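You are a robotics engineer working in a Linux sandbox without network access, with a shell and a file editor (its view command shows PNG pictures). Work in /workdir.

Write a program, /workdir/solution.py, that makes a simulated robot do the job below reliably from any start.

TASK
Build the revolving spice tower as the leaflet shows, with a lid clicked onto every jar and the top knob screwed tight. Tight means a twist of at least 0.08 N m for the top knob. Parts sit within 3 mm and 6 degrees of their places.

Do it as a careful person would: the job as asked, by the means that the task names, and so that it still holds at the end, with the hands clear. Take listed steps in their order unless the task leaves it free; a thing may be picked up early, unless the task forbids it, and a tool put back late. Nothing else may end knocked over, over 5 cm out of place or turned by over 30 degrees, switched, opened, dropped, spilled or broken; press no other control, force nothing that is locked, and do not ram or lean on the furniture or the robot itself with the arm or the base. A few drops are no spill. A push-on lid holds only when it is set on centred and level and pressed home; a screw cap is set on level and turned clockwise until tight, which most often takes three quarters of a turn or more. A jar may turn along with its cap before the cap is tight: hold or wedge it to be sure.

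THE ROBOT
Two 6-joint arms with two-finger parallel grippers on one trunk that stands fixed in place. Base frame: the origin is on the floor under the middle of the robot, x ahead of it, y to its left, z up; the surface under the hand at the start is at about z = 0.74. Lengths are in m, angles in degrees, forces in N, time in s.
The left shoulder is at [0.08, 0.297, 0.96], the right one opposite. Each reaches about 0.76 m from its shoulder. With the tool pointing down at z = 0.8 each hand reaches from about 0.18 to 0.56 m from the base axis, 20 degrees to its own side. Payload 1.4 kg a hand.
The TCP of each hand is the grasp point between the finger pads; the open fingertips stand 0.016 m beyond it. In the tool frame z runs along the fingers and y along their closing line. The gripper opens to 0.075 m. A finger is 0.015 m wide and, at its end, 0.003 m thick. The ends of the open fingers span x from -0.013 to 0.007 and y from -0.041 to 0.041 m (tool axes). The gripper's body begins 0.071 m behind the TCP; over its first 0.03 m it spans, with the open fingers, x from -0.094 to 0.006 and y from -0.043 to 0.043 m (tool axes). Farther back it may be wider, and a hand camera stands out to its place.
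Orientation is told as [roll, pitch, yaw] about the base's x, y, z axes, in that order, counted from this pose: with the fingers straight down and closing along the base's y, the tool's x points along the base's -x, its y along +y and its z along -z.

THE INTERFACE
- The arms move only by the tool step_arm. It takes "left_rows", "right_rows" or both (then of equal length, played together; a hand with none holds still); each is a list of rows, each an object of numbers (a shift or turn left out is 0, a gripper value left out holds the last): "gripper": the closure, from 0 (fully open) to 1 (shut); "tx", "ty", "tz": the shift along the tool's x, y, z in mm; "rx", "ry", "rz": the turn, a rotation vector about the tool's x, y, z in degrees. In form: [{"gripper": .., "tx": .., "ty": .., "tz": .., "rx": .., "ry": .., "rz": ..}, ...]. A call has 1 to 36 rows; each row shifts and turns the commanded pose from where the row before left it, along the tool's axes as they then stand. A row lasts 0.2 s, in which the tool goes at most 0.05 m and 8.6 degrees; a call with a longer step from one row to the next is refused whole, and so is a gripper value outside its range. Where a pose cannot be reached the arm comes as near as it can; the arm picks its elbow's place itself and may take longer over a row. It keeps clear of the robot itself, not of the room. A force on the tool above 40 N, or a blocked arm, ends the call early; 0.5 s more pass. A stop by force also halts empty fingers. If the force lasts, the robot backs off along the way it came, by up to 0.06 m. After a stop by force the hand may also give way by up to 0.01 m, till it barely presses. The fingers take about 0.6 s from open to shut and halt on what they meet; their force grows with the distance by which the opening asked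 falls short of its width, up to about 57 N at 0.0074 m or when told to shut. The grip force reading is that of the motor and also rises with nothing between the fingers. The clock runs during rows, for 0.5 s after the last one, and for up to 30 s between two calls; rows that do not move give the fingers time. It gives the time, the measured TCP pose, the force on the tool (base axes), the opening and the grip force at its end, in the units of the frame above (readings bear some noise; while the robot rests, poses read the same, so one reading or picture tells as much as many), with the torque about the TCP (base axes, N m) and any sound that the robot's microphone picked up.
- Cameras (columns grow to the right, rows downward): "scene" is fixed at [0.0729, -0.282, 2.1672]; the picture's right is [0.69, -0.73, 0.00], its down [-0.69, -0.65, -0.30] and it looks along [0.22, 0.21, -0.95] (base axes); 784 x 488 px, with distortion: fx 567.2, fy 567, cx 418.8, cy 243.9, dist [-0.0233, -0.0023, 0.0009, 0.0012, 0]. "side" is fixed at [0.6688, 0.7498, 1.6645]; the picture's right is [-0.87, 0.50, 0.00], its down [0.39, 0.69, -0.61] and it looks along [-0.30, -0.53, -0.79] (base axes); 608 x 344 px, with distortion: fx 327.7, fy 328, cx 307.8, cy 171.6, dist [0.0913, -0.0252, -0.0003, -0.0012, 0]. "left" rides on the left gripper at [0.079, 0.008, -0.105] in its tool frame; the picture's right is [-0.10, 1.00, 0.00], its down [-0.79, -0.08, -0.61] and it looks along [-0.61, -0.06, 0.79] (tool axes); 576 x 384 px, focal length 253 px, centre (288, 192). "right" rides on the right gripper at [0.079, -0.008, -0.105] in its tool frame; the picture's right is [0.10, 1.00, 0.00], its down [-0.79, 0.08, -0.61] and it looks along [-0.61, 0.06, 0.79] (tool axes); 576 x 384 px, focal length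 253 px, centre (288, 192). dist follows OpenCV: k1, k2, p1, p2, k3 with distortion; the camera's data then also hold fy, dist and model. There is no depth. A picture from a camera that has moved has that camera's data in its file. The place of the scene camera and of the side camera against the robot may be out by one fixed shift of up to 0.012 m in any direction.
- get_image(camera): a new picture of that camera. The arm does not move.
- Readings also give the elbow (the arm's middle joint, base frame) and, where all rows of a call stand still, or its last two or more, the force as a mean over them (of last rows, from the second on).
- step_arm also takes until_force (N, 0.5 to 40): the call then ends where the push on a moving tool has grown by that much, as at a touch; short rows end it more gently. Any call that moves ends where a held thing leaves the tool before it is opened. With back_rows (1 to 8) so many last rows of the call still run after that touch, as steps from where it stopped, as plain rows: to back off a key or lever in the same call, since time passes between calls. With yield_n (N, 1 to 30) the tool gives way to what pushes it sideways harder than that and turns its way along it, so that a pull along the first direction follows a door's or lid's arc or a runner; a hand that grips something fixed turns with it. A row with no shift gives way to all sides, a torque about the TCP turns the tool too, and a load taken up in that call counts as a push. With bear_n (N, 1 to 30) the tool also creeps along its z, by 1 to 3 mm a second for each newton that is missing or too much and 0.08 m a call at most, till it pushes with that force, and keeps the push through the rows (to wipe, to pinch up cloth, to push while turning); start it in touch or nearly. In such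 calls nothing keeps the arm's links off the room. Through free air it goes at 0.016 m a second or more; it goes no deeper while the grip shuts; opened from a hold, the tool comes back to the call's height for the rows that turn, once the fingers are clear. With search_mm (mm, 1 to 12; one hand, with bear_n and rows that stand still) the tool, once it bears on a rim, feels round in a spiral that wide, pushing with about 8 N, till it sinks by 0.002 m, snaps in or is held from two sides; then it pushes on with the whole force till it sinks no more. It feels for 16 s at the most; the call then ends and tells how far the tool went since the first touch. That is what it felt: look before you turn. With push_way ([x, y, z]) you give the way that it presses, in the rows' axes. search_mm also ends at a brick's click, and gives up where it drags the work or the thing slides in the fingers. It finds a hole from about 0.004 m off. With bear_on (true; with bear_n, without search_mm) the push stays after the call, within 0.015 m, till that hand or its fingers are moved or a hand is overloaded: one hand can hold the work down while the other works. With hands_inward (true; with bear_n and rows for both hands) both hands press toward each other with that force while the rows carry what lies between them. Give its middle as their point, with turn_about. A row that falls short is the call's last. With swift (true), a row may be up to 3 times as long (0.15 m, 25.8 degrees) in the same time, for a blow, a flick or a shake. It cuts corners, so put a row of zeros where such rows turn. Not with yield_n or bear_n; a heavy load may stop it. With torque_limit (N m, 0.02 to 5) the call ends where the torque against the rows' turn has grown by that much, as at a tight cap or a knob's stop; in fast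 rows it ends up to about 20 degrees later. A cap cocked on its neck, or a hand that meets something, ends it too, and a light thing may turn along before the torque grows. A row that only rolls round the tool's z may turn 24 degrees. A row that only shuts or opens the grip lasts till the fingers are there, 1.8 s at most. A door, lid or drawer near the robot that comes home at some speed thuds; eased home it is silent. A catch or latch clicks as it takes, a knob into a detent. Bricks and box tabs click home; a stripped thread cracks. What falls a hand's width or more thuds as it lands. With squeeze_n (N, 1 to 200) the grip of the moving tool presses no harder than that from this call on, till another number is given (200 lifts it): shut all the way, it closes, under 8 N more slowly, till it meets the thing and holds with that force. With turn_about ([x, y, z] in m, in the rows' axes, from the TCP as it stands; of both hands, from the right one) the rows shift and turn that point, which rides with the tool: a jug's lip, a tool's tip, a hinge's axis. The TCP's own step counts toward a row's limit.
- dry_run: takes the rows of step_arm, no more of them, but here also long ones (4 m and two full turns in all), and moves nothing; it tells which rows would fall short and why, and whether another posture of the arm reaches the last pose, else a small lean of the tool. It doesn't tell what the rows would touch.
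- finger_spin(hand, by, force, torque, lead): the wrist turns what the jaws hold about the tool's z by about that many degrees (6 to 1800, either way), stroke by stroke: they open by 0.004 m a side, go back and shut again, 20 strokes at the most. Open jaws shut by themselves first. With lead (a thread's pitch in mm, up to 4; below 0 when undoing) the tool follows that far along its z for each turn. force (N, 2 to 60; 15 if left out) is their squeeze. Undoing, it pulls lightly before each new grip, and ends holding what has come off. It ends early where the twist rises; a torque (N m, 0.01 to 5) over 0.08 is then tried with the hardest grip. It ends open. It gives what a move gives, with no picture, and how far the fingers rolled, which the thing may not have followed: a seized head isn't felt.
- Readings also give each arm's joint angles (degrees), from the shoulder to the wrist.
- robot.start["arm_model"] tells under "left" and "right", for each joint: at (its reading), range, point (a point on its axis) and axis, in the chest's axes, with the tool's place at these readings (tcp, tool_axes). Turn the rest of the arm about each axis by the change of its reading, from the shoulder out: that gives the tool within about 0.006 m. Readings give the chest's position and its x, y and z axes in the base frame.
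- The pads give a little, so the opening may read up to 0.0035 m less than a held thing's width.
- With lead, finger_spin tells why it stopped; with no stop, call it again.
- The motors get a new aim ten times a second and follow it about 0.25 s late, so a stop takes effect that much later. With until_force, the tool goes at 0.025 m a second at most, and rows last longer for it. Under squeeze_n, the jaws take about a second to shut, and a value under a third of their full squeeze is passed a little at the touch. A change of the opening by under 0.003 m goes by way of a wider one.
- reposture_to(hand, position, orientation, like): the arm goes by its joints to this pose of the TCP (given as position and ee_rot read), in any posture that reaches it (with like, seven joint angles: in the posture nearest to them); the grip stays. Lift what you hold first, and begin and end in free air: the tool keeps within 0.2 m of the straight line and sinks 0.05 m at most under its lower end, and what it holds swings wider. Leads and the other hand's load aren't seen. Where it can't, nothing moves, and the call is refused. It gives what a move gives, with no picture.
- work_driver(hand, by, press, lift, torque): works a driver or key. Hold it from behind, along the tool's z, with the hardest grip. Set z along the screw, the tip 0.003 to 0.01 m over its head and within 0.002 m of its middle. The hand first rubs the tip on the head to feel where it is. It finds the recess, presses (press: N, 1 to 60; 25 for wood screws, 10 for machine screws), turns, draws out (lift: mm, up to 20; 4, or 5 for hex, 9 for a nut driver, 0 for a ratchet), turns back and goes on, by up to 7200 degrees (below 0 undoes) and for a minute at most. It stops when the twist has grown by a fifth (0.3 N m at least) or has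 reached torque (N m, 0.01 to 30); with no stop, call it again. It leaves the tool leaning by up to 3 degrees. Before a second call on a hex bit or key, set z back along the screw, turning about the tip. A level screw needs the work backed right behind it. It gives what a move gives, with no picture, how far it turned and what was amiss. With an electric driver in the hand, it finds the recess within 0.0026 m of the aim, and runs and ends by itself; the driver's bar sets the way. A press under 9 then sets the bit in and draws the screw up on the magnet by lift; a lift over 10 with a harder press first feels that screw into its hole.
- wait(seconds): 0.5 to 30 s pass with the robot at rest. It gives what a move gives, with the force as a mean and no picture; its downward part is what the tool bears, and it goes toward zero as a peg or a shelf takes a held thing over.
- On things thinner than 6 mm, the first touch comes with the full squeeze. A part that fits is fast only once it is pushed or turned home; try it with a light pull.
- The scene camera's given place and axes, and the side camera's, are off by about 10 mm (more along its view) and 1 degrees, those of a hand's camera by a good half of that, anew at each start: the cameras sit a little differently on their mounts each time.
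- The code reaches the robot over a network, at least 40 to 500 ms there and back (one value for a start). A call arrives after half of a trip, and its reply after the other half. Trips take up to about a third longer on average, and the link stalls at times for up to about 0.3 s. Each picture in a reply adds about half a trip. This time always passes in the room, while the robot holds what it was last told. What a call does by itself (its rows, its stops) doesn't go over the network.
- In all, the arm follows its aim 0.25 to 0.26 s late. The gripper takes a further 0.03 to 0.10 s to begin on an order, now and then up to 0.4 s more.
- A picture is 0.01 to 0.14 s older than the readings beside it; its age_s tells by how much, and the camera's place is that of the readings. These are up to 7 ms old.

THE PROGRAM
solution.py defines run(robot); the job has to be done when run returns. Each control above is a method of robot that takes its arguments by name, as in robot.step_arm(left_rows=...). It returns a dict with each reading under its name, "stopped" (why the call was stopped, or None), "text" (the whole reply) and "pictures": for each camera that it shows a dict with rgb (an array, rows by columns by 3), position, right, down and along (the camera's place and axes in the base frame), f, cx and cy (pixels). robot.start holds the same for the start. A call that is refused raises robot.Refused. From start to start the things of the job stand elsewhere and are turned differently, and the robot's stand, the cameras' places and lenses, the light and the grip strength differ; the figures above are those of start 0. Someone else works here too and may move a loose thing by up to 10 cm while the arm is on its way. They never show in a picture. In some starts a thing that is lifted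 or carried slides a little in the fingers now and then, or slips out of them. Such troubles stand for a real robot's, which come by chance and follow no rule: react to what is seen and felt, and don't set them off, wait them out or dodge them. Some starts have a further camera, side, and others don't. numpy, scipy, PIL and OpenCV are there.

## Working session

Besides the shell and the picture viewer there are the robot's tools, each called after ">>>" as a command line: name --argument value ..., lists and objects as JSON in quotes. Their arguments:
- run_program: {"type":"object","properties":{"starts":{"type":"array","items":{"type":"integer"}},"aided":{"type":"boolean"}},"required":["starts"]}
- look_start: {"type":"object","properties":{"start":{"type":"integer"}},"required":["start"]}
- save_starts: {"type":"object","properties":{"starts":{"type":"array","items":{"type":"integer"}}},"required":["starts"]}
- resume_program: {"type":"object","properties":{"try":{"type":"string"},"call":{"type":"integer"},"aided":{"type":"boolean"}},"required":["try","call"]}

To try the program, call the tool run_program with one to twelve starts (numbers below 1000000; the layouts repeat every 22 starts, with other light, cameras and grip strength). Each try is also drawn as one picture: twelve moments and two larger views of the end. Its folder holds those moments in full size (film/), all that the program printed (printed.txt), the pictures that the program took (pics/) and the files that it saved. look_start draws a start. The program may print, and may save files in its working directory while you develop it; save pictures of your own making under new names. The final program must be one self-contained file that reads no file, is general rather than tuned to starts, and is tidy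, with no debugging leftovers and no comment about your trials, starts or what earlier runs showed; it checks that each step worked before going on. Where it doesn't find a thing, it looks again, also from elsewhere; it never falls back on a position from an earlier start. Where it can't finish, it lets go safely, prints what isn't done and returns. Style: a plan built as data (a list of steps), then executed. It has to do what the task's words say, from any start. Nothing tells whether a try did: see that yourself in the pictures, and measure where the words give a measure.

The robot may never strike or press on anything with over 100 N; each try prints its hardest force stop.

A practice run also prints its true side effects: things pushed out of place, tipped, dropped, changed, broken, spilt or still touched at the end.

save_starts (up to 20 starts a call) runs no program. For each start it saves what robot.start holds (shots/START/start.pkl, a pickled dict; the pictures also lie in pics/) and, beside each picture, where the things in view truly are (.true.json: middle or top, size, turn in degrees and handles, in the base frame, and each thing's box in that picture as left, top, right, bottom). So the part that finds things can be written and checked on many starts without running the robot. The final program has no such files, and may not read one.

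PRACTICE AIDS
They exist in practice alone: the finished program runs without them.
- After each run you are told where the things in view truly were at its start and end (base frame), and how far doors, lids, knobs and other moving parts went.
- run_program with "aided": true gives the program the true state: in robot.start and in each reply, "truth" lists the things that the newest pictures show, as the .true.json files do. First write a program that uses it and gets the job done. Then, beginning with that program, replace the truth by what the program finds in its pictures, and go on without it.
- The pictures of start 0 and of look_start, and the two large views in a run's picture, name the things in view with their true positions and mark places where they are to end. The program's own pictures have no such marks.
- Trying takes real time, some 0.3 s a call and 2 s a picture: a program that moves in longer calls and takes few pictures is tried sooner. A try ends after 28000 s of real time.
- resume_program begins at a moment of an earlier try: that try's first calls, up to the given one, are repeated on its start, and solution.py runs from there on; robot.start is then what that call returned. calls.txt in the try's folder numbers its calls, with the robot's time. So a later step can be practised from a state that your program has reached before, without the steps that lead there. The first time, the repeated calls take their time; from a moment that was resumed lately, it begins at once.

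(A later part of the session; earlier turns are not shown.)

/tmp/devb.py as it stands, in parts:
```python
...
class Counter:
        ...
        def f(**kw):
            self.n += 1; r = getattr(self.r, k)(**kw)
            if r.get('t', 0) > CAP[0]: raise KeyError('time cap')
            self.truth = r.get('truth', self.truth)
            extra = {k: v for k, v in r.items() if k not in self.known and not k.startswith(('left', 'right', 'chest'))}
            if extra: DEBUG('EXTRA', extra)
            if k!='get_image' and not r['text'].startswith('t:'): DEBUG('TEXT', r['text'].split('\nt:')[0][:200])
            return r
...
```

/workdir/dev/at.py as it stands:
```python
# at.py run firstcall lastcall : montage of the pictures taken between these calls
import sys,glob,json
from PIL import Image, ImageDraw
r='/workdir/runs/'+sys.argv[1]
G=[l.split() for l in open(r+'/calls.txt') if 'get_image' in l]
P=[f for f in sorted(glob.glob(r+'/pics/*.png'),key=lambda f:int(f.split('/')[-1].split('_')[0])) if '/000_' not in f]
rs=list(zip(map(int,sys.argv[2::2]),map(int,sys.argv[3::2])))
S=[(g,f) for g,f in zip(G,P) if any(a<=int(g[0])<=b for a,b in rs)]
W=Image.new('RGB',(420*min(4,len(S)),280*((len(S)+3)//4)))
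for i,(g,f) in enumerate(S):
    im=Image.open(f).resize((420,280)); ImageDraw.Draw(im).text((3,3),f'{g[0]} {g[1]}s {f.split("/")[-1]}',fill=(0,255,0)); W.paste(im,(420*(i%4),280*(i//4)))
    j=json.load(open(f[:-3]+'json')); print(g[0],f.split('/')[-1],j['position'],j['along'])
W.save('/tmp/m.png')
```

>>> run_program --starts '[247,248,249,250,251,252,253,254,255,256,257,269]'

```text
start 247: the program ran to its end; ended at 1609 s after 782 calls; force stops 0; side effects: none; picture: runs/038_start247/film.png
truly, at the start (base frame, m): spice tower foot middle [0.54, -0.01, 0.838], turned -90.0 degrees; large carousel middle [0.578, 0.175, 0.764], turned -90.0 degrees; large spice jar middle [0.338, -0.092, 0.772], turned -75.0 degrees; large spice jar middle [0.419, 0.016, 0.776], turned 3.0 degrees; large spice jar middle [0.563, 0.341, 0.776], turned -49.0 degrees; large spice jar middle [0.462, 0.191, 0.776], turned 80.0 degrees; small carousel middle [0.578, -0.195, 0.78], turned -90.0 degrees; small spice jar middle [0.363, 0.045, 0.772], turned 98.0 degrees; small spice jar middle [0.46, -0.2, 0.772], turned -34.0 degrees; small spice jar middle [0.492, -0.322, 0.772], turned 107.0 degrees; small spice jar middle [0.766, -0.272, 0.763], turned 93.0 degrees; spacer tube middle [0.314, 0.004, 0.767], turned -34.0 degrees; large spice jar lid middle [0.491, 0.289, 0.755], turned 178.0 degrees; large spice jar lid middle [0.317, 0.26, 0.746], turned -50.0 degrees; large spice jar lid middle [0.659, 0.315, 0.755], turned 60.0 degrees; large spice jar lid middle [0.522, 0.431, 0.746], turned -73.0 degrees
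truly, at the end (base frame, m): spice tower foot middle [0.538, -0.011, 0.838], turned -90.0 degrees; large carousel middle [0.538, -0.011, 0.782], turned -88.0 degrees; large spice jar middle [0.506, -0.045, 0.798], turned -80.0 degrees; large spice jar middle [0.569, 0.023, 0.798], turned -93.0 degrees; large spice jar middle [0.571, -0.042, 0.798], turned 80.0 degrees; large spice jar middle [0.504, 0.021, 0.798], turned 61.0 degrees; small carousel middle [0.538, -0.011, 0.883], turned -93.0 degrees; small spice jar middle [0.509, 0.02, 0.879], turned 81.0 degrees; small spice jar middle [0.506, -0.039, 0.879], turned -19.0 degrees; small spice jar middle [0.566, -0.042, 0.879], turned -123.0 degrees; small spice jar middle [0.569, 0.017, 0.879], turned -43.0 degrees; spacer tube middle [0.538, -0.011, 0.824], turned -127.0 degrees; large spice jar lid middle [0.506, -0.045, 0.825], turned -134.0 degrees; large spice jar lid middle [0.569, 0.023, 0.825], turned 107.0 degrees; large spice jar lid middle [0.504, 0.021, 0.825], turned 18.0 degrees; large spice jar lid middle [0.571, -0.042, 0.825], turned 49.0 degrees
The spice tower is built.

start 248: the program ran to its end; ended at 1698 s after 786 calls; force stops 0; side effects: none; picture: runs/038_start248/film.png
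truly, at the start (base frame, m): spice tower foot middle [0.54, -0.06, 0.838], turned -90.0 degrees; large carousel middle [0.533, 0.11, 0.764], turned -7.0 degrees; large spice jar middle [0.345, -0.104, 0.773], turned -96.0 degrees; large spice jar middle [0.454, 0.238, 0.776], turned -33.0 degrees; large spice jar middle [0.74, 0.241, 0.767], turned 16.0 degrees; large spice jar middle [0.328, 0.22, 0.767], turned -173.0 degrees; small carousel middle [0.701, -0.442, 0.777], turned 5.0 degrees; small spice jar middle [0.329, 0.047, 0.763], turned 113.0 degrees; small spice jar middle [0.322, -0.248, 0.763], turned -114.0 degrees; small spice jar middle [0.31, -0.42, 0.758], turned 96.0 degrees; small spice jar middle [0.56, -0.535, 0.763], turned 162.0 degrees; spacer tube middle [0.404, 0.076, 0.776], turned 7.0 degrees; large spice jar lid middle [0.557, 0.292, 0.755], turned -121.0 degrees; large spice jar lid middle [0.336, 0.304, 0.746], turned 0.0 degrees; large spice jar lid middle [0.649, 0.411, 0.746], turned 144.0 degrees; large spice jar lid middle [0.466, 0.329, 0.753], turned -84.0 degrees
truly, at the end (base frame, m): spice tower foot middle [0.539, -0.061, 0.838], turned -90.0 degrees; large carousel middle [0.539, -0.06, 0.782], turned -3.0 degrees; large spice jar middle [0.569, -0.094, 0.798], turned 0.0 degrees; large spice jar middle [0.508, -0.026, 0.798], turned -72.0 degrees; large spice jar middle [0.573, -0.03, 0.798], turned -116.0 degrees; large spice jar middle [0.504, -0.091, 0.798], turned 166.0 degrees; small carousel middle [0.539, -0.06, 0.883], turned 65.0 degrees; small spice jar middle [0.5, -0.074, 0.879], turned 95.0 degrees; small spice jar middle [0.553, -0.1, 0.879], turned -43.0 degrees; small spice jar middle [0.525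, -0.02, 0.879], turned -136.0 degrees; small spice jar middle [0.578, -0.046, 0.879], turned 9.0 degrees; spacer tube middle [0.539, -0.061, 0.824], turned -28.0 degrees; large spice jar lid middle [0.573, -0.03, 0.825], turned 102.0 degrees; large spice jar lid middle [0.504, -0.091, 0.825], turned 70.0 degrees; large spice jar lid middle [0.569, -0.094, 0.825], turned -89.0 degrees; large spice jar lid middle [0.508, -0.026, 0.825], turned 176.0 degrees
The spice tower is built.

start 249: the program ran to its end; ended at 1562 s after 695 calls; force stops 0; side effects: none; picture: runs/038_start249/film.png
truly, at the start (base frame, m): spice tower foot middle [0.526, 0.044, 0.838], turned 168.0 degrees; large carousel middle [0.521, 0.262, 0.764], turned -91.0 degrees; large spice jar middle [0.363, 0.242, 0.776], turned 89.0 degrees; large spice jar middle [0.286, 0.181, 0.767], turned 17.0 degrees; large spice jar middle [0.376, 0.517, 0.767], turned -111.0 degrees; large spice jar middle [0.279, 0.26, 0.767], turned -51.0 degrees; small carousel middle [0.528, -0.145, 0.78], turned -90.0 degrees; small spice jar middle [0.358, 0.086, 0.772], turned 154.0 degrees; small spice jar middle [0.689, -0.324, 0.763], turned 55.0 degrees; small spice jar middle [0.677, -0.225, 0.763], turned -104.0 degrees; small spice jar middle [0.444, -0.247, 0.772], turned 166.0 degrees; spacer tube middle [0.276, 0.357, 0.75], turned 95.0 degrees; large spice jar lid middle [0.383, 0.175, 0.755], turned -29.0 degrees; large spice jar lid middle [0.425, 0.419, 0.755], turned 52.0 degrees; large spice jar lid middle [0.696, 0.344, 0.746], turned 48.0 degrees; large spice jar lid middle [0.603, 0.48, 0.746], turned 101.0 degrees
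truly, at the end (base frame, m): spice tower foot middle [0.525, 0.045, 0.838], turned 167.0 degrees; large carousel middle [0.525, 0.045, 0.782], turned -83.0 degrees; large spice jar middle [0.497, 0.009, 0.798], turned 136.0 degrees; large spice jar middle [0.561, 0.016, 0.798], turned 95.0 degrees; large spice jar middle [0.489, 0.073, 0.798], turned -176.0 degrees; large spice jar middle [0.554, 0.081, 0.798], turned 112.0 degrees; small carousel middle [0.525, 0.045, 0.883], turned -81.0 degrees; small spice jar middle [0.491, 0.071, 0.879], turned 156.0 degrees; small spice jar middle [0.549, 0.08, 0.879], turned -80.0 degrees; small spice jar middle [0.559, 0.021, 0.879], turned 23.0 degrees; small spice jar middle [0.5, 0.012, 0.879], turned -155.0 degrees; spacer tube middle [0.525, 0.045, 0.824], turned 75.0 degrees; large spice jar lid middle [0.554, 0.081, 0.825], turned 152.0 degrees; large spice jar lid middle [0.561, 0.016, 0.825], turned -176.0 degrees; large spice jar lid middle [0.489, 0.073, 0.825], turned 9.0 degrees; large spice jar lid middle [0.497, 0.009, 0.825], turned 136.0 degrees
The spice tower is built.

start 250: the program ran to its end; ended at 1710 s after 743 calls; force stops 0; side effects: none; picture: runs/038_start250/film.png
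truly, at the start (base frame, m): spice tower foot middle [0.54, -0.06, 0.838], turned -90.0 degrees; large carousel middle [0.556, 0.117, 0.764], turned -7.0 degrees; large spice jar middle [0.323, 0.027, 0.767], turned 1.0 degrees; large spice jar middle [0.401, 0.159, 0.776], turned 39.0 degrees; large spice jar middle [0.525, 0.28, 0.776], turned 177.0 degrees; large spice jar middle [0.45, 0.318, 0.776], turned -29.0 degrees; small carousel middle [0.577, -0.278, 0.78], turned -22.0 degrees; small spice jar middle [0.412, -0.369, 0.772], turned 89.0 degrees; small spice jar middle [0.396, -0.013, 0.772], turned 57.0 degrees; small spice jar middle [0.328, -0.07, 0.763], turned -1.0 degrees; small spice jar middle [0.335, -0.498, 0.758], turned -174.0 degrees; spacer tube middle [0.328, 0.096, 0.767], turned -164.0 degrees; large spice jar lid middle [0.571, 0.413, 0.746], turned -53.0 degrees; large spice jar lid middle [0.741, 0.315, 0.746], turned 41.0 degrees; large spice jar lid middle [0.358, 0.393, 0.746], turned 84.0 degrees; large spice jar lid middle [0.379, 0.237, 0.755], turned 97.0 degrees
truly, at the end (base frame, m): spice tower foot middle [0.538, -0.061, 0.838], turned -90.0 degrees; large carousel middle [0.538, -0.061, 0.782], turned -4.0 degrees; large spice jar middle [0.503, -0.091, 0.798], turned -9.0 degrees; large spice jar middle [0.508, -0.026, 0.798], turned 8.0 degrees; large spice jar middle [0.573, -0.03, 0.798], turned 33.0 degrees; large spice jar middle [0.568, -0.095, 0.798], turned 103.0 degrees; small carousel middle [0.538, -0.061, 0.883], turned 61.0 degrees; small spice jar middle [0.579, -0.049, 0.879], turned -55.0 degrees; small spice jar middle [0.55, -0.101, 0.879], turned 122.0 degrees; small spice jar middle [0.499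, -0.072, 0.879], turned 72.0 degrees; small spice jar middle [0.527, -0.02, 0.879], turned 146.0 degrees; spacer tube middle [0.538, -0.061, 0.824], turned -173.0 degrees; large spice jar lid middle [0.568, -0.095, 0.825], turned 66.0 degrees; large spice jar lid middle [0.508, -0.026, 0.825], turned -8.0 degrees; large spice jar lid middle [0.503, -0.091, 0.825], turned 95.0 degrees; large spice jar lid middle [0.573, -0.03, 0.825], turned -87.0 degrees
The spice tower is built.

start 251: the program ran to its end; ended at 1697 s after 784 calls; force stops 0; side effects: none; picture: runs/038_start251/film.png
truly, at the start (base frame, m): spice tower foot middle [0.54, 0.04, 0.838], turned -90.0 degrees; large carousel middle [0.578, 0.225, 0.764], turned -90.0 degrees; large spice jar middle [0.434, 0.488, 0.767], turned -168.0 degrees; large spice jar middle [0.331, 0.202, 0.767], turned 156.0 degrees; large spice jar middle [0.549, 0.37, 0.776], turned 151.0 degrees; large spice jar middle [0.378, 0.377, 0.776], turned -42.0 degrees; small carousel middle [0.578, -0.145, 0.78], turned -90.0 degrees; small spice jar middle [0.339, -0.037, 0.763], turned -13.0 degrees; small spice jar middle [0.342, -0.105, 0.763], turned 77.0 degrees; small spice jar middle [0.471, -0.167, 0.772], turned -103.0 degrees; small spice jar middle [0.369, -0.39, 0.763], turned -140.0 degrees; spacer tube middle [0.344, 0.255, 0.767], turned -95.0 degrees; large spice jar lid middle [0.354, 0.474, 0.746], turned 19.0 degrees; large spice jar lid middle [0.438, 0.199, 0.755], turned -26.0 degrees; large spice jar lid middle [0.735, 0.384, 0.746], turned -118.0 degrees; large spice jar lid middle [0.51, 0.519, 0.746], turned -34.0 degrees
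truly, at the end (base frame, m): spice tower foot middle [0.539, 0.041, 0.838], turned -90.0 degrees; large carousel middle [0.539, 0.041, 0.782], turned -86.0 degrees; large spice jar middle [0.573, 0.011, 0.798], turned -58.0 degrees; large spice jar middle [0.568, 0.076, 0.798], turned -32.0 degrees; large spice jar middle [0.508, 0.006, 0.798], turned -168.0 degrees; large spice jar middle [0.504, 0.071, 0.798], turned -98.0 degrees; small carousel middle [0.539, 0.041, 0.883], turned -20.0 degrees; small spice jar middle [0.501, 0.023, 0.879], turned 64.0 degrees; small spice jar middle [0.521, 0.079, 0.879], turned 66.0 degrees; small spice jar middle [0.577, 0.059, 0.879], turned 153.0 degrees; small spice jar middle [0.557, 0.003, 0.879], turned -23.0 degrees; spacer tube middle [0.539, 0.04, 0.824], turned -121.0 degrees; large spice jar lid middle [0.508, 0.006, 0.825], turned 32.0 degrees; large spice jar lid middle [0.568, 0.076, 0.825], turned 151.0 degrees; large spice jar lid middle [0.504, 0.071, 0.825], turned -166.0 degrees; large spice jar lid middle [0.573, 0.011, 0.825], turned 85.0 degrees
The spice tower is built.

start 252: the program ran to its end; ended at 1536 s after 729 calls; force stops 0; side effects: none; picture: runs/038_start252/film.png
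truly, at the start (base frame, m): spice tower foot middle [0.44, 0.14, 0.838], turned -90.0 degrees; large carousel middle [0.478, 0.325, 0.764], turned -90.0 degrees; large spice jar middle [0.305, 0.255, 0.776], turned -90.0 degrees; large spice jar middle [0.268, 0.328, 0.776], turned 163.0 degrees; large spice jar middle [0.297, 0.433, 0.776], turned 60.0 degrees; large spice jar middle [0.577, 0.448, 0.772], turned -167.0 degrees; small carousel middle [0.452, -0.07, 0.78], turned -140.0 degrees; small spice jar middle [0.235, 0.223, 0.763], turned 110.0 degrees; small spice jar middle [0.64, -0.258, 0.763], turned -90.0 degrees; small spice jar middle [0.316, -0.178, 0.772], turned -160.0 degrees; small spice jar middle [0.628, -0.087, 0.763], turned 164.0 degrees; spacer tube middle [0.326, 0.334, 0.776], turned -159.0 degrees; large spice jar lid middle [0.311, 0.171, 0.755], turned 83.0 degrees; large spice jar lid middle [0.277, 0.589, 0.746], turned 76.0 degrees; large spice jar lid middle [0.319, 0.509, 0.755], turned 81.0 degrees; large spice jar lid middle [0.481, 0.554, 0.746], turned -105.0 degrees
truly, at the end (base frame, m): spice tower foot middle [0.441, 0.14, 0.838], turned -90.0 degrees; large carousel middle [0.44, 0.14, 0.782], turned -65.0 degrees; large spice jar middle [0.424, 0.096, 0.798], turned -95.0 degrees; large spice jar middle [0.483, 0.124, 0.798], turned -136.0 degrees; large spice jar middle [0.456, 0.183, 0.798], turned -112.0 degrees; large spice jar middle [0.397, 0.156, 0.798], turned 174.0 degrees; small carousel middle [0.441, 0.14, 0.883], turned -77.0 degrees; small spice jar middle [0.419, 0.104, 0.879], turned -131.0 degrees; small spice jar middle [0.477, 0.117, 0.879], turned 51.0 degrees; small spice jar middle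 [0.405, 0.161, 0.879], turned -130.0 degrees; small spice jar middle [0.463, 0.175, 0.879], turned 17.0 degrees; spacer tube middle [0.44, 0.14, 0.824], turned 154.0 degrees; large spice jar lid middle [0.397, 0.156, 0.825], turned 115.0 degrees; large spice jar lid middle [0.424, 0.096, 0.825], turned 98.0 degrees; large spice jar lid middle [0.456, 0.183, 0.825], turned 114.0 degrees; small spice jar lid middle [0.419, 0.103, 0.901], turned 59.0 degrees
The spice tower is built.

start 253: the program ran to its end; ended at 1603 s after 744 calls; force stops 0; side effects: none; picture: runs/038_start253/film.png
truly, at the start (base frame, m): spice tower foot middle [0.54, 0.04, 0.838], turned -90.0 degrees; large carousel middle [0.578, 0.225, 0.764], turned -90.0 degrees; large spice jar middle [0.422, 0.295, 0.776], turned -172.0 degrees; large spice jar middle [0.364, 0.493, 0.767], turned -143.0 degrees; large spice jar middle [0.337, 0.397, 0.771], turned -109.0 degrees; large spice jar middle [0.443, 0.393, 0.776], turned -90.0 degrees; small carousel middle [0.578, -0.145, 0.78], turned -90.0 degrees; small spice jar middle [0.335, 0.15, 0.763], turned -65.0 degrees; small spice jar middle [0.681, -0.408, 0.763], turned 55.0 degrees; small spice jar middle [0.445, -0.408, 0.763], turned -100.0 degrees; small spice jar middle [0.721, -0.246, 0.763], turned 36.0 degrees; spacer tube middle [0.324, 0.004, 0.75], turned -95.0 degrees; large spice jar lid middle [0.551, 0.516, 0.746], turned 6.0 degrees; large spice jar lid middle [0.334, 0.272, 0.746], turned 14.0 degrees; large spice jar lid middle [0.676, 0.351, 0.752], turned 142.0 degrees; large spice jar lid middle [0.457, 0.226, 0.755], turned -89.0 degrees
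truly, at the end (base frame, m): spice tower foot middle [0.54, 0.041, 0.838], turned -91.0 degrees; large carousel middle [0.54, 0.041, 0.782], turned -82.0 degrees; large spice jar middle [0.503, 0.069, 0.798], turned 158.0 degrees; large spice jar middle [0.513, 0.004, 0.798], turned -118.0 degrees; large spice jar middle [0.568, 0.078, 0.798], turned 158.0 degrees; large spice jar middle [0.576, 0.014, 0.798], turned 38.0 degrees; small carousel middle [0.54, 0.041, 0.883], turned -91.0 degrees; small spice jar middle [0.511, 0.071, 0.879], turned -83.0 degrees; small spice jar middle [0.569, 0.01, 0.879], turned -164.0 degrees; small spice jar middle [0.51, 0.012, 0.879], turned -50.0 degrees; small spice jar middle [0.571, 0.07, 0.879], turned -110.0 degrees; spacer tube middle [0.54, 0.041, 0.824], turned 136.0 degrees; large spice jar lid middle [0.568, 0.078, 0.825], turned -142.0 degrees; large spice jar lid middle [0.503, 0.069, 0.825], turned 8.0 degrees; large spice jar lid middle [0.513, 0.004, 0.825], turned -166.0 degrees; large spice jar lid middle [0.576, 0.014, 0.825], turned 63.0 degrees
The spice tower is built.

start 254: the program ran to its end; ended at 1589 s after 763 calls; force stops 0; side effects: none; picture: runs/038_start254/film.png
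truly, at the start (base frame, m): spice tower foot middle [0.526, -0.107, 0.838], turned 90.0 degrees; large carousel middle [0.528, 0.075, 0.764], turned -90.0 degrees; large spice jar middle [0.693, 0.136, 0.767], turned -117.0 degrees; large spice jar middle [0.262, 0.098, 0.762], turned -92.0 degrees; large spice jar middle [0.35, 0.21, 0.776], turned 2.0 degrees; large spice jar middle [0.617, 0.358, 0.767], turned -91.0 degrees; small carousel middle [0.528, -0.295, 0.78], turned -90.0 degrees; small spice jar middle [0.273, -0.109, 0.763], turned -74.0 degrees; small spice jar middle [0.414, -0.397, 0.772], turned 44.0 degrees; small spice jar middle [0.273, -0.281, 0.763], turned -121.0 degrees; small spice jar middle [0.523, -0.458, 0.772], turned -66.0 degrees; spacer tube middle [0.34, 0.015, 0.776], turned -96.0 degrees; large spice jar lid middle [0.427, 0.158, 0.755], turned -90.0 degrees; large spice jar lid middle [0.532, 0.202, 0.755], turned 82.0 degrees; large spice jar lid middle [0.494, 0.278, 0.753], turned 173.0 degrees; large spice jar lid middle [0.379, 0.347, 0.746], turned 160.0 degrees
truly, at the end (base frame, m): spice tower foot middle [0.525, -0.107, 0.838], turned 89.0 degrees; large carousel middle [0.525, -0.107, 0.782], turned -4.0 degrees; large spice jar middle [0.494, -0.072, 0.798], turned -115.0 degrees; large spice jar middle [0.559, -0.077, 0.798], turned -150.0 degrees; large spice jar middle [0.555, -0.142, 0.798], turned 75.0 degrees; large spice jar middle [0.49, -0.137, 0.798], turned -53.0 degrees; small carousel middle [0.525, -0.108, 0.883], turned -104.0 degrees; small spice jar middle [0.502, -0.072, 0.879], turned -68.0 degrees; small spice jar middle [0.488, -0.13, 0.879], turned 84.0 degrees; small spice jar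 middle [0.56, -0.086, 0.879], turned 175.0 degrees; small spice jar middle [0.546, -0.144, 0.879], turned 83.0 degrees; spacer tube middle [0.525, -0.107, 0.824], turned -155.0 degrees; large spice jar lid middle [0.559, -0.077, 0.825], turned 94.0 degrees; large spice jar lid middle [0.494, -0.072, 0.825], turned 78.0 degrees; large spice jar lid middle [0.49, -0.137, 0.825], turned -168.0 degrees; small spice jar lid middle [0.56, -0.086, 0.901], turned -120.0 degrees
The spice tower is built.

start 255: the program ran to its end; ended at 1679 s after 830 calls; force stops 0; side effects: none; picture: runs/038_start255/film.png
truly, at the start (base frame, m): spice tower foot middle [0.428, 0.229, 0.838], turned -111.0 degrees; large carousel middle [0.478, 0.425, 0.764], turned -90.0 degrees; large spice jar middle [0.231, 0.341, 0.767], turned 161.0 degrees; large spice jar middle [0.351, 0.431, 0.776], turned 3.0 degrees; large spice jar middle [0.286, 0.671, 0.767], turned -110.0 degrees; large spice jar middle [0.234, 0.543, 0.767], turned -75.0 degrees; small carousel middle [0.48, 0.005, 0.78], turned -88.0 degrees; small spice jar middle [0.24, 0.193, 0.763], turned 13.0 degrees; small spice jar middle [0.577, -0.178, 0.763], turned 57.0 degrees; small spice jar middle [0.241, -0.083, 0.767], turned 32.0 degrees; small spice jar middle [0.362, -0.235, 0.763], turned 137.0 degrees; spacer tube middle [0.427, 0.11, 0.776], turned -48.0 degrees; large spice jar lid middle [0.353, 0.546, 0.755], turned -135.0 degrees; large spice jar lid middle [0.221, 0.459, 0.746], turned -123.0 degrees; large spice jar lid middle [0.451, 0.7, 0.746], turned 40.0 degrees; large spice jar lid middle [0.648, 0.618, 0.746], turned -4.0 degrees
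truly, at the end (base frame, m): spice tower foot middle [0.431, 0.228, 0.838], turned -111.0 degrees; large carousel middle [0.43, 0.228, 0.782], turned -132.0 degrees; large spice jar middle [0.433, 0.182, 0.798], turned 166.0 degrees; large spice jar middle [0.428, 0.274, 0.798], turned -104.0 degrees; large spice jar middle [0.385, 0.226, 0.798], turned -167.0 degrees; large spice jar middle [0.476, 0.23, 0.798], turned 96.0 degrees; small carousel middle [0.431, 0.229, 0.883], turned -155.0 degrees; small spice jar middle [0.445, 0.268, 0.879], turned -37.0 degrees; small spice jar middle [0.391, 0.243, 0.879], turned 13.0 degrees; small spice jar middle [0.416, 0.189, 0.879], turned -92.0 degrees; small spice jar middle [0.47, 0.215, 0.879], turned -13.0 degrees; spacer tube middle [0.431, 0.228, 0.825], turned -42.0 degrees; large spice jar lid middle [0.476, 0.23, 0.825], turned 12.0 degrees; large spice jar lid middle [0.385, 0.226, 0.825], turned 143.0 degrees; large spice jar lid middle [0.433, 0.182, 0.825], turned 89.0 degrees; large spice jar lid middle [0.428, 0.274, 0.825], turned -100.0 degrees
Stopped: a small jar is not to be seen.
Not done: stand the small jars in it; click the yellow lids on; screw the top knob tight.

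start 256: the program ran to its end; ended at 2209 s after 963 calls; force stops 0; side effects: none; picture: runs/038_start256/film.png
truly, at the start (base frame, m): spice tower foot middle [0.59, -0.11, 0.838], turned -90.0 degrees; large carousel middle [0.628, 0.075, 0.764], turned -90.0 degrees; large spice jar middle [0.444, 0.175, 0.776], turned 70.0 degrees; large spice jar middle [0.385, 0.062, 0.771], turned 45.0 degrees; large spice jar middle [0.368, -0.131, 0.767], turned 109.0 degrees; large spice jar middle [0.758, 0.335, 0.767], turned -82.0 degrees; small carousel middle [0.641, -0.283, 0.78], turned -99.0 degrees; small spice jar middle [0.452, -0.3, 0.772], turned 46.0 degrees; small spice jar middle [0.375, -0.466, 0.763], turned 63.0 degrees; small spice jar middle [0.66, -0.559, 0.763], turned -90.0 degrees; small spice jar middle [0.729, -0.395, 0.767], turned 39.0 degrees; spacer tube middle [0.534, -0.293, 0.776], turned 105.0 degrees; large spice jar lid middle [0.485, 0.095, 0.755], turned 16.0 degrees; large spice jar lid middle [0.52, 0.365, 0.746], turned 43.0 degrees; large spice jar lid middle [0.769, 0.138, 0.746], turned 64.0 degrees; large spice jar lid middle [0.543, 0.21, 0.755], turned -105.0 degrees
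truly, at the end (base frame, m): spice tower foot middle [0.588, -0.111, 0.838], turned -91.0 degrees; large carousel middle [0.588, -0.112, 0.782], turned -107.0 degrees; large spice jar middle [0.566, -0.071, 0.798], turned -35.0 degrees; large spice jar middle [0.628, -0.09, 0.798], turned -79.0 degrees; large spice jar middle [0.547, -0.133, 0.798], turned 103.0 degrees; large spice jar middle [0.609, -0.152, 0.798], turned -41.0 degrees; small carousel middle [0.588, -0.112, 0.883], turned -106.0 degrees; small spice jar middle [0.55, -0.132, 0.879], turned 66.0 degrees; small spice jar middle [0.567, -0.075, 0.879], turned 38.0 degrees; small spice jar middle [0.624, -0.091, 0.879], turned 141.0 degrees; small spice jar middle [0.607, -0.148, 0.879], turned 163.0 degrees; spacer tube middle [0.588, -0.111, 0.824], turned 94.0 degrees; large spice jar lid middle [0.609, -0.152, 0.825], turned 88.0 degrees; large spice jar lid middle [0.566, -0.071, 0.825], turned -95.0 degrees; large spice jar lid middle [0.547, -0.133, 0.825], turned 40.0 degrees; large spice jar lid middle [0.628, -0.09, 0.825], turned 58.0 degrees
The spice tower is built.

start 257: the program ran to its end; ended at 1850 s after 828 calls; force stops 0; side effects: none; picture: runs/038_start257/film.png
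truly, at the start (base frame, m): spice tower foot middle [0.608, -0.124, 0.838], turned 165.0 degrees; large carousel middle [0.628, 0.075, 0.764], turned -90.0 degrees; large spice jar middle [0.393, 0.0, 0.772], turned -161.0 degrees; large spice jar middle [0.449, -0.1, 0.776], turned -58.0 degrees; large spice jar middle [0.417, 0.154, 0.776], turned -164.0 degrees; large spice jar middle [0.704, 0.235, 0.776], turned -152.0 degrees; small carousel middle [0.628, -0.295, 0.78], turned -90.0 degrees; small spice jar middle [0.671, -0.41, 0.772], turned -80.0 degrees; small spice jar middle [0.463, -0.24, 0.772], turned 45.0 degrees; small spice jar middle [0.467, -0.466, 0.772], turned -70.0 degrees; small spice jar middle [0.524, -0.373, 0.772], turned 41.0 degrees; spacer tube middle [0.384, -0.309, 0.767], turned -87.0 degrees; large spice jar lid middle [0.527, 0.158, 0.755], turned -90.0 degrees; large spice jar lid middle [0.434, 0.328, 0.746], turned 14.0 degrees; large spice jar lid middle [0.628, 0.268, 0.755], turned 39.0 degrees; large spice jar lid middle [0.53, 0.332, 0.746], turned -119.0 degrees
truly, at the end (base frame, m): spice tower foot middle [0.606, -0.125, 0.838], turned 164.0 degrees; large carousel middle [0.606, -0.125, 0.782], turned 140.0 degrees; large spice jar middle [0.61, -0.171, 0.798], turned -97.0 degrees; large spice jar middle [0.56, -0.129, 0.798], turned -87.0 degrees; large spice jar middle [0.601, -0.079, 0.798], turned 56.0 degrees; large spice jar middle [0.651, -0.121, 0.798], turned 41.0 degrees; small carousel middle [0.606, -0.125, 0.883], turned -33.0 degrees; small spice jar middle [0.598, -0.084, 0.879], turned -153.0 degrees; small spice jar middle [0.565, -0.134, 0.879], turned 57.0 degrees; small spice jar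 middle [0.615, -0.166, 0.879], turned 75.0 degrees; small spice jar middle [0.648, -0.117, 0.879], turned -123.0 degrees; spacer tube middle [0.606, -0.125, 0.824], turned -26.0 degrees; large spice jar lid middle [0.601, -0.079, 0.825], turned 137.0 degrees; large spice jar lid middle [0.651, -0.121, 0.825], turned 125.0 degrees; large spice jar lid middle [0.56, -0.129, 0.825], turned -24.0 degrees; large spice jar lid middle [0.61, -0.171, 0.825], turned -105.0 degrees
The spice tower is built.

start 269: the program ran to its end; ended at 1810 s after 780 calls; force stops 0; side effects: none; picture: runs/038_start269/film.png
truly, at the start (base frame, m): spice tower foot middle [0.54, -0.01, 0.838], turned -90.0 degrees; large carousel middle [0.578, 0.175, 0.764], turned -90.0 degrees; large spice jar middle [0.338, -0.092, 0.772], turned -75.0 degrees; large spice jar middle [0.419, 0.016, 0.776], turned 3.0 degrees; large spice jar middle [0.563, 0.341, 0.776], turned -49.0 degrees; large spice jar middle [0.462, 0.191, 0.776], turned 80.0 degrees; small carousel middle [0.578, -0.195, 0.78], turned -90.0 degrees; small spice jar middle [0.363, 0.045, 0.772], turned 98.0 degrees; small spice jar middle [0.46, -0.2, 0.772], turned -34.0 degrees; small spice jar middle [0.492, -0.322, 0.772], turned 107.0 degrees; small spice jar middle [0.766, -0.272, 0.763], turned 93.0 degrees; spacer tube middle [0.314, 0.004, 0.767], turned -34.0 degrees; large spice jar lid middle [0.491, 0.289, 0.755], turned 178.0 degrees; large spice jar lid middle [0.317, 0.26, 0.746], turned -50.0 degrees; large spice jar lid middle [0.659, 0.315, 0.755], turned 60.0 degrees; large spice jar lid middle [0.522, 0.431, 0.746], turned -73.0 degrees
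truly, at the end (base frame, m): spice tower foot middle [0.539, -0.011, 0.838], turned -90.0 degrees; large carousel middle [0.54, -0.011, 0.782], turned -1.0 degrees; large spice jar middle [0.572, 0.021, 0.798], turned 106.0 degrees; large spice jar middle [0.507, -0.043, 0.798], turned 89.0 degrees; large spice jar middle [0.507, 0.022, 0.798], turned -110.0 degrees; large spice jar middle [0.571, -0.044, 0.798], turned 161.0 degrees; small carousel middle [0.539, -0.011, 0.883], turned -96.0 degrees; small spice jar middle [0.512, 0.021, 0.879], turned 82.0 degrees; small spice jar middle [0.506, -0.038, 0.879], turned -22.0 degrees; small spice jar middle [0.565, -0.044, 0.879], turned -119.0 degrees; small spice jar middle [0.571, 0.016, 0.879], turned -50.0 degrees; spacer tube middle [0.539, -0.011, 0.824], turned -113.0 degrees; large spice jar lid middle [0.507, -0.043, 0.825], turned -151.0 degrees; large spice jar lid middle [0.572, 0.021, 0.825], turned 107.0 degrees; large spice jar lid middle [0.507, 0.022, 0.825], turned 7.0 degrees; large spice jar lid middle [0.571, -0.044, 0.825], turned 31.0 degrees
The spice tower is built.
```

```bash
cd /workdir; cat > dev/seq.py <<'E'
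import glob,json,sys
r='/workdir/runs/'+sys.argv[1]
G=[l.split() for l in open(r+'/calls.txt') if 'get_image' in l]
P=[f for f in sorted(glob.glob(r+'/pics/*.png'),key=lambda f:int(f.split('/')[-1].split('_')[0])) if '/000_' not in f]
print(' '.join(f"{g[0]}:{f.split('_')[-1][0]}" for g,f in zip(G,P)))
E
python3 dev/seq.py 038_start255
```

```text
5:s 7:l 9:l 11:l 13:l 15:l 17:l 19:l 21:l 25:r 27:r 29:r 31:r 33:r 35:r 37:r 39:r 45:l 49:l 51:l 66:l 70:l 74:l 76:l 85:l 88:l 95:l 98:l 102:l 104:l 113:l 116:l 123:l 126:l 130:l 132:l 141:l 144:l 151:l 154:l 158:l 160:l 169:l 172:l 176:l 178:l 189:l 192:l 199:l 202:l 205:l 207:l 209:l 212:s 215:l 219:l 221:l 231:l 234:l 241:l 245:l 249:l 252:l 263:l 266:l 273:l 276:l 280:l 282:l 292:l 295:s 306:r 308:r 310:r 313:s 316:l 320:l 321:s 323:l 337:l 341:l 345:l 346:s 348:l 360:l 364:l 368:l 370:l 379:l 384:r 388:r 390:r 399:r 405:l 412:l 415:l 419:l 421:l 430:l 433:l 435:l 437:l 440:s 444:l 448:l 450:l 460:l 466:l 469:l 473:l 475:l 477:l 483:l 486:s 490:r 497:r 503:l 507:l 509:l 519:l 528:l 531:l 538:l 541:l 544:l 546:l 548:l 550:l 552:l 554:l 557:s 560:l 562:l 564:l 566:l 568:l 570:l 572:l 574:l 579:r 581:r 583:r 585:r 587:r 589:r 591:r 593:r 596:s 599:l 601:l 603:l 605:l 607:l 609:l 611:l 613:l 618:r 620:r 622:r 624:r 626:r 628:r 630:r 632:r 635:s 638:l 640:l 642:l 644:l 646:l 648:l 650:l 652:l 657:r 659:r 661:r 663:r 665:r 667:r 669:r 671:r 674:s 677:l 679:l 681:l 683:l 685:l 687:l 689:l 691:l 696:r 698:r 700:r 702:r 704:r 706:r 708:r 710:r 713:s 716:l 718:l 720:l 722:l 724:l 726:l 728:l 730:l 735:r 737:r 739:r 741:r 743:r 745:r 747:r 749:r 752:s 755:l 757:l 759:l 761:l 763:l 765:l 767:l 769:l 774:r 776:r 778:r 780:r 782:r 784:r 786:r 788:r 791:s 794:l 796:l 798:l 800:l 802:l 804:l 806:l 808:l 813:r 815:r 817:r 819:r 821:r 823:r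 825:r 827:r 830:s
```

```bash
cd /workdir; python3 dev/at.py 038_start255 405 486
```

```text
405 450_left.png [0.3547, 0.4152, 0.9587] [0.3007, -0.8709, -0.3886]
412 458_left.png [0.2605, 0.1297, 0.9647] [0.7767, 0.4631, -0.4268]
415 461_left.png [0.3144, -0.1075, 0.8467] [0.4242, -0.8846, -0.1935]
419 465_left.png [0.3164, -0.1062, 0.8457] [0.4257, -0.8844, -0.1912]
421 467_left.png [0.2571, 0.2883, 0.9199] [0.9408, -0.3389, 0.0074]
430 477_left.png [0.2578, 0.2904, 0.951] [0.9209, -0.3291, -0.2091]
433 480_left.png [0.3004, 0.2103, 1.0809] [0.6038, 0.1741, -0.778]
435 482_left.png [0.232, 0.2752, 1.0896] [0.5227, -0.1914, -0.8308]
437 484_left.png [0.3329, 0.3328, 1.079] [0.4308, -0.4738, -0.768]
440 487_scene.png [0.1112, 0.2911, 1.8625] [0.2679, 0.0082, -0.9634]
444 491_left.png [0.3609, -0.0175, 0.8733] [-0.8431, -0.4251, -0.3296]
448 495_left.png [0.3601, -0.0133, 0.8725] [-0.8404, -0.432, -0.3272]
450 497_left.png [0.2577, 0.2938, 0.9137] [0.9321, -0.353, 0.0818]
460 507_left.png [0.3112, 0.4137, 0.8457] [0.9375, 0.3198, -0.1369]
466 514_left.png [0.3117, 0.4136, 0.8431] [0.9432, 0.3044, -0.1326]
469 517_left.png [0.3403, 0.4266, 0.917] [0.7308, 0.2304, -0.6426]
473 521_left.png [0.342, 0.4269, 0.9181] [0.7293, 0.2262, -0.6457]
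475 523_left.png [0.2845, 0.3037, 0.9901] [0.7617, -0.4461, -0.47]
477 525_left.png [0.2989, 0.3811, 0.9164] [0.7509, 0.1283, -0.6478]
483 531_left.png [0.2987, 0.3798, 0.9178] [0.7488, 0.1338, -0.6492]
486 534_scene.png [0.1112, 0.2911, 1.8625] [0.2679, 0.0082, -0.9634]
```

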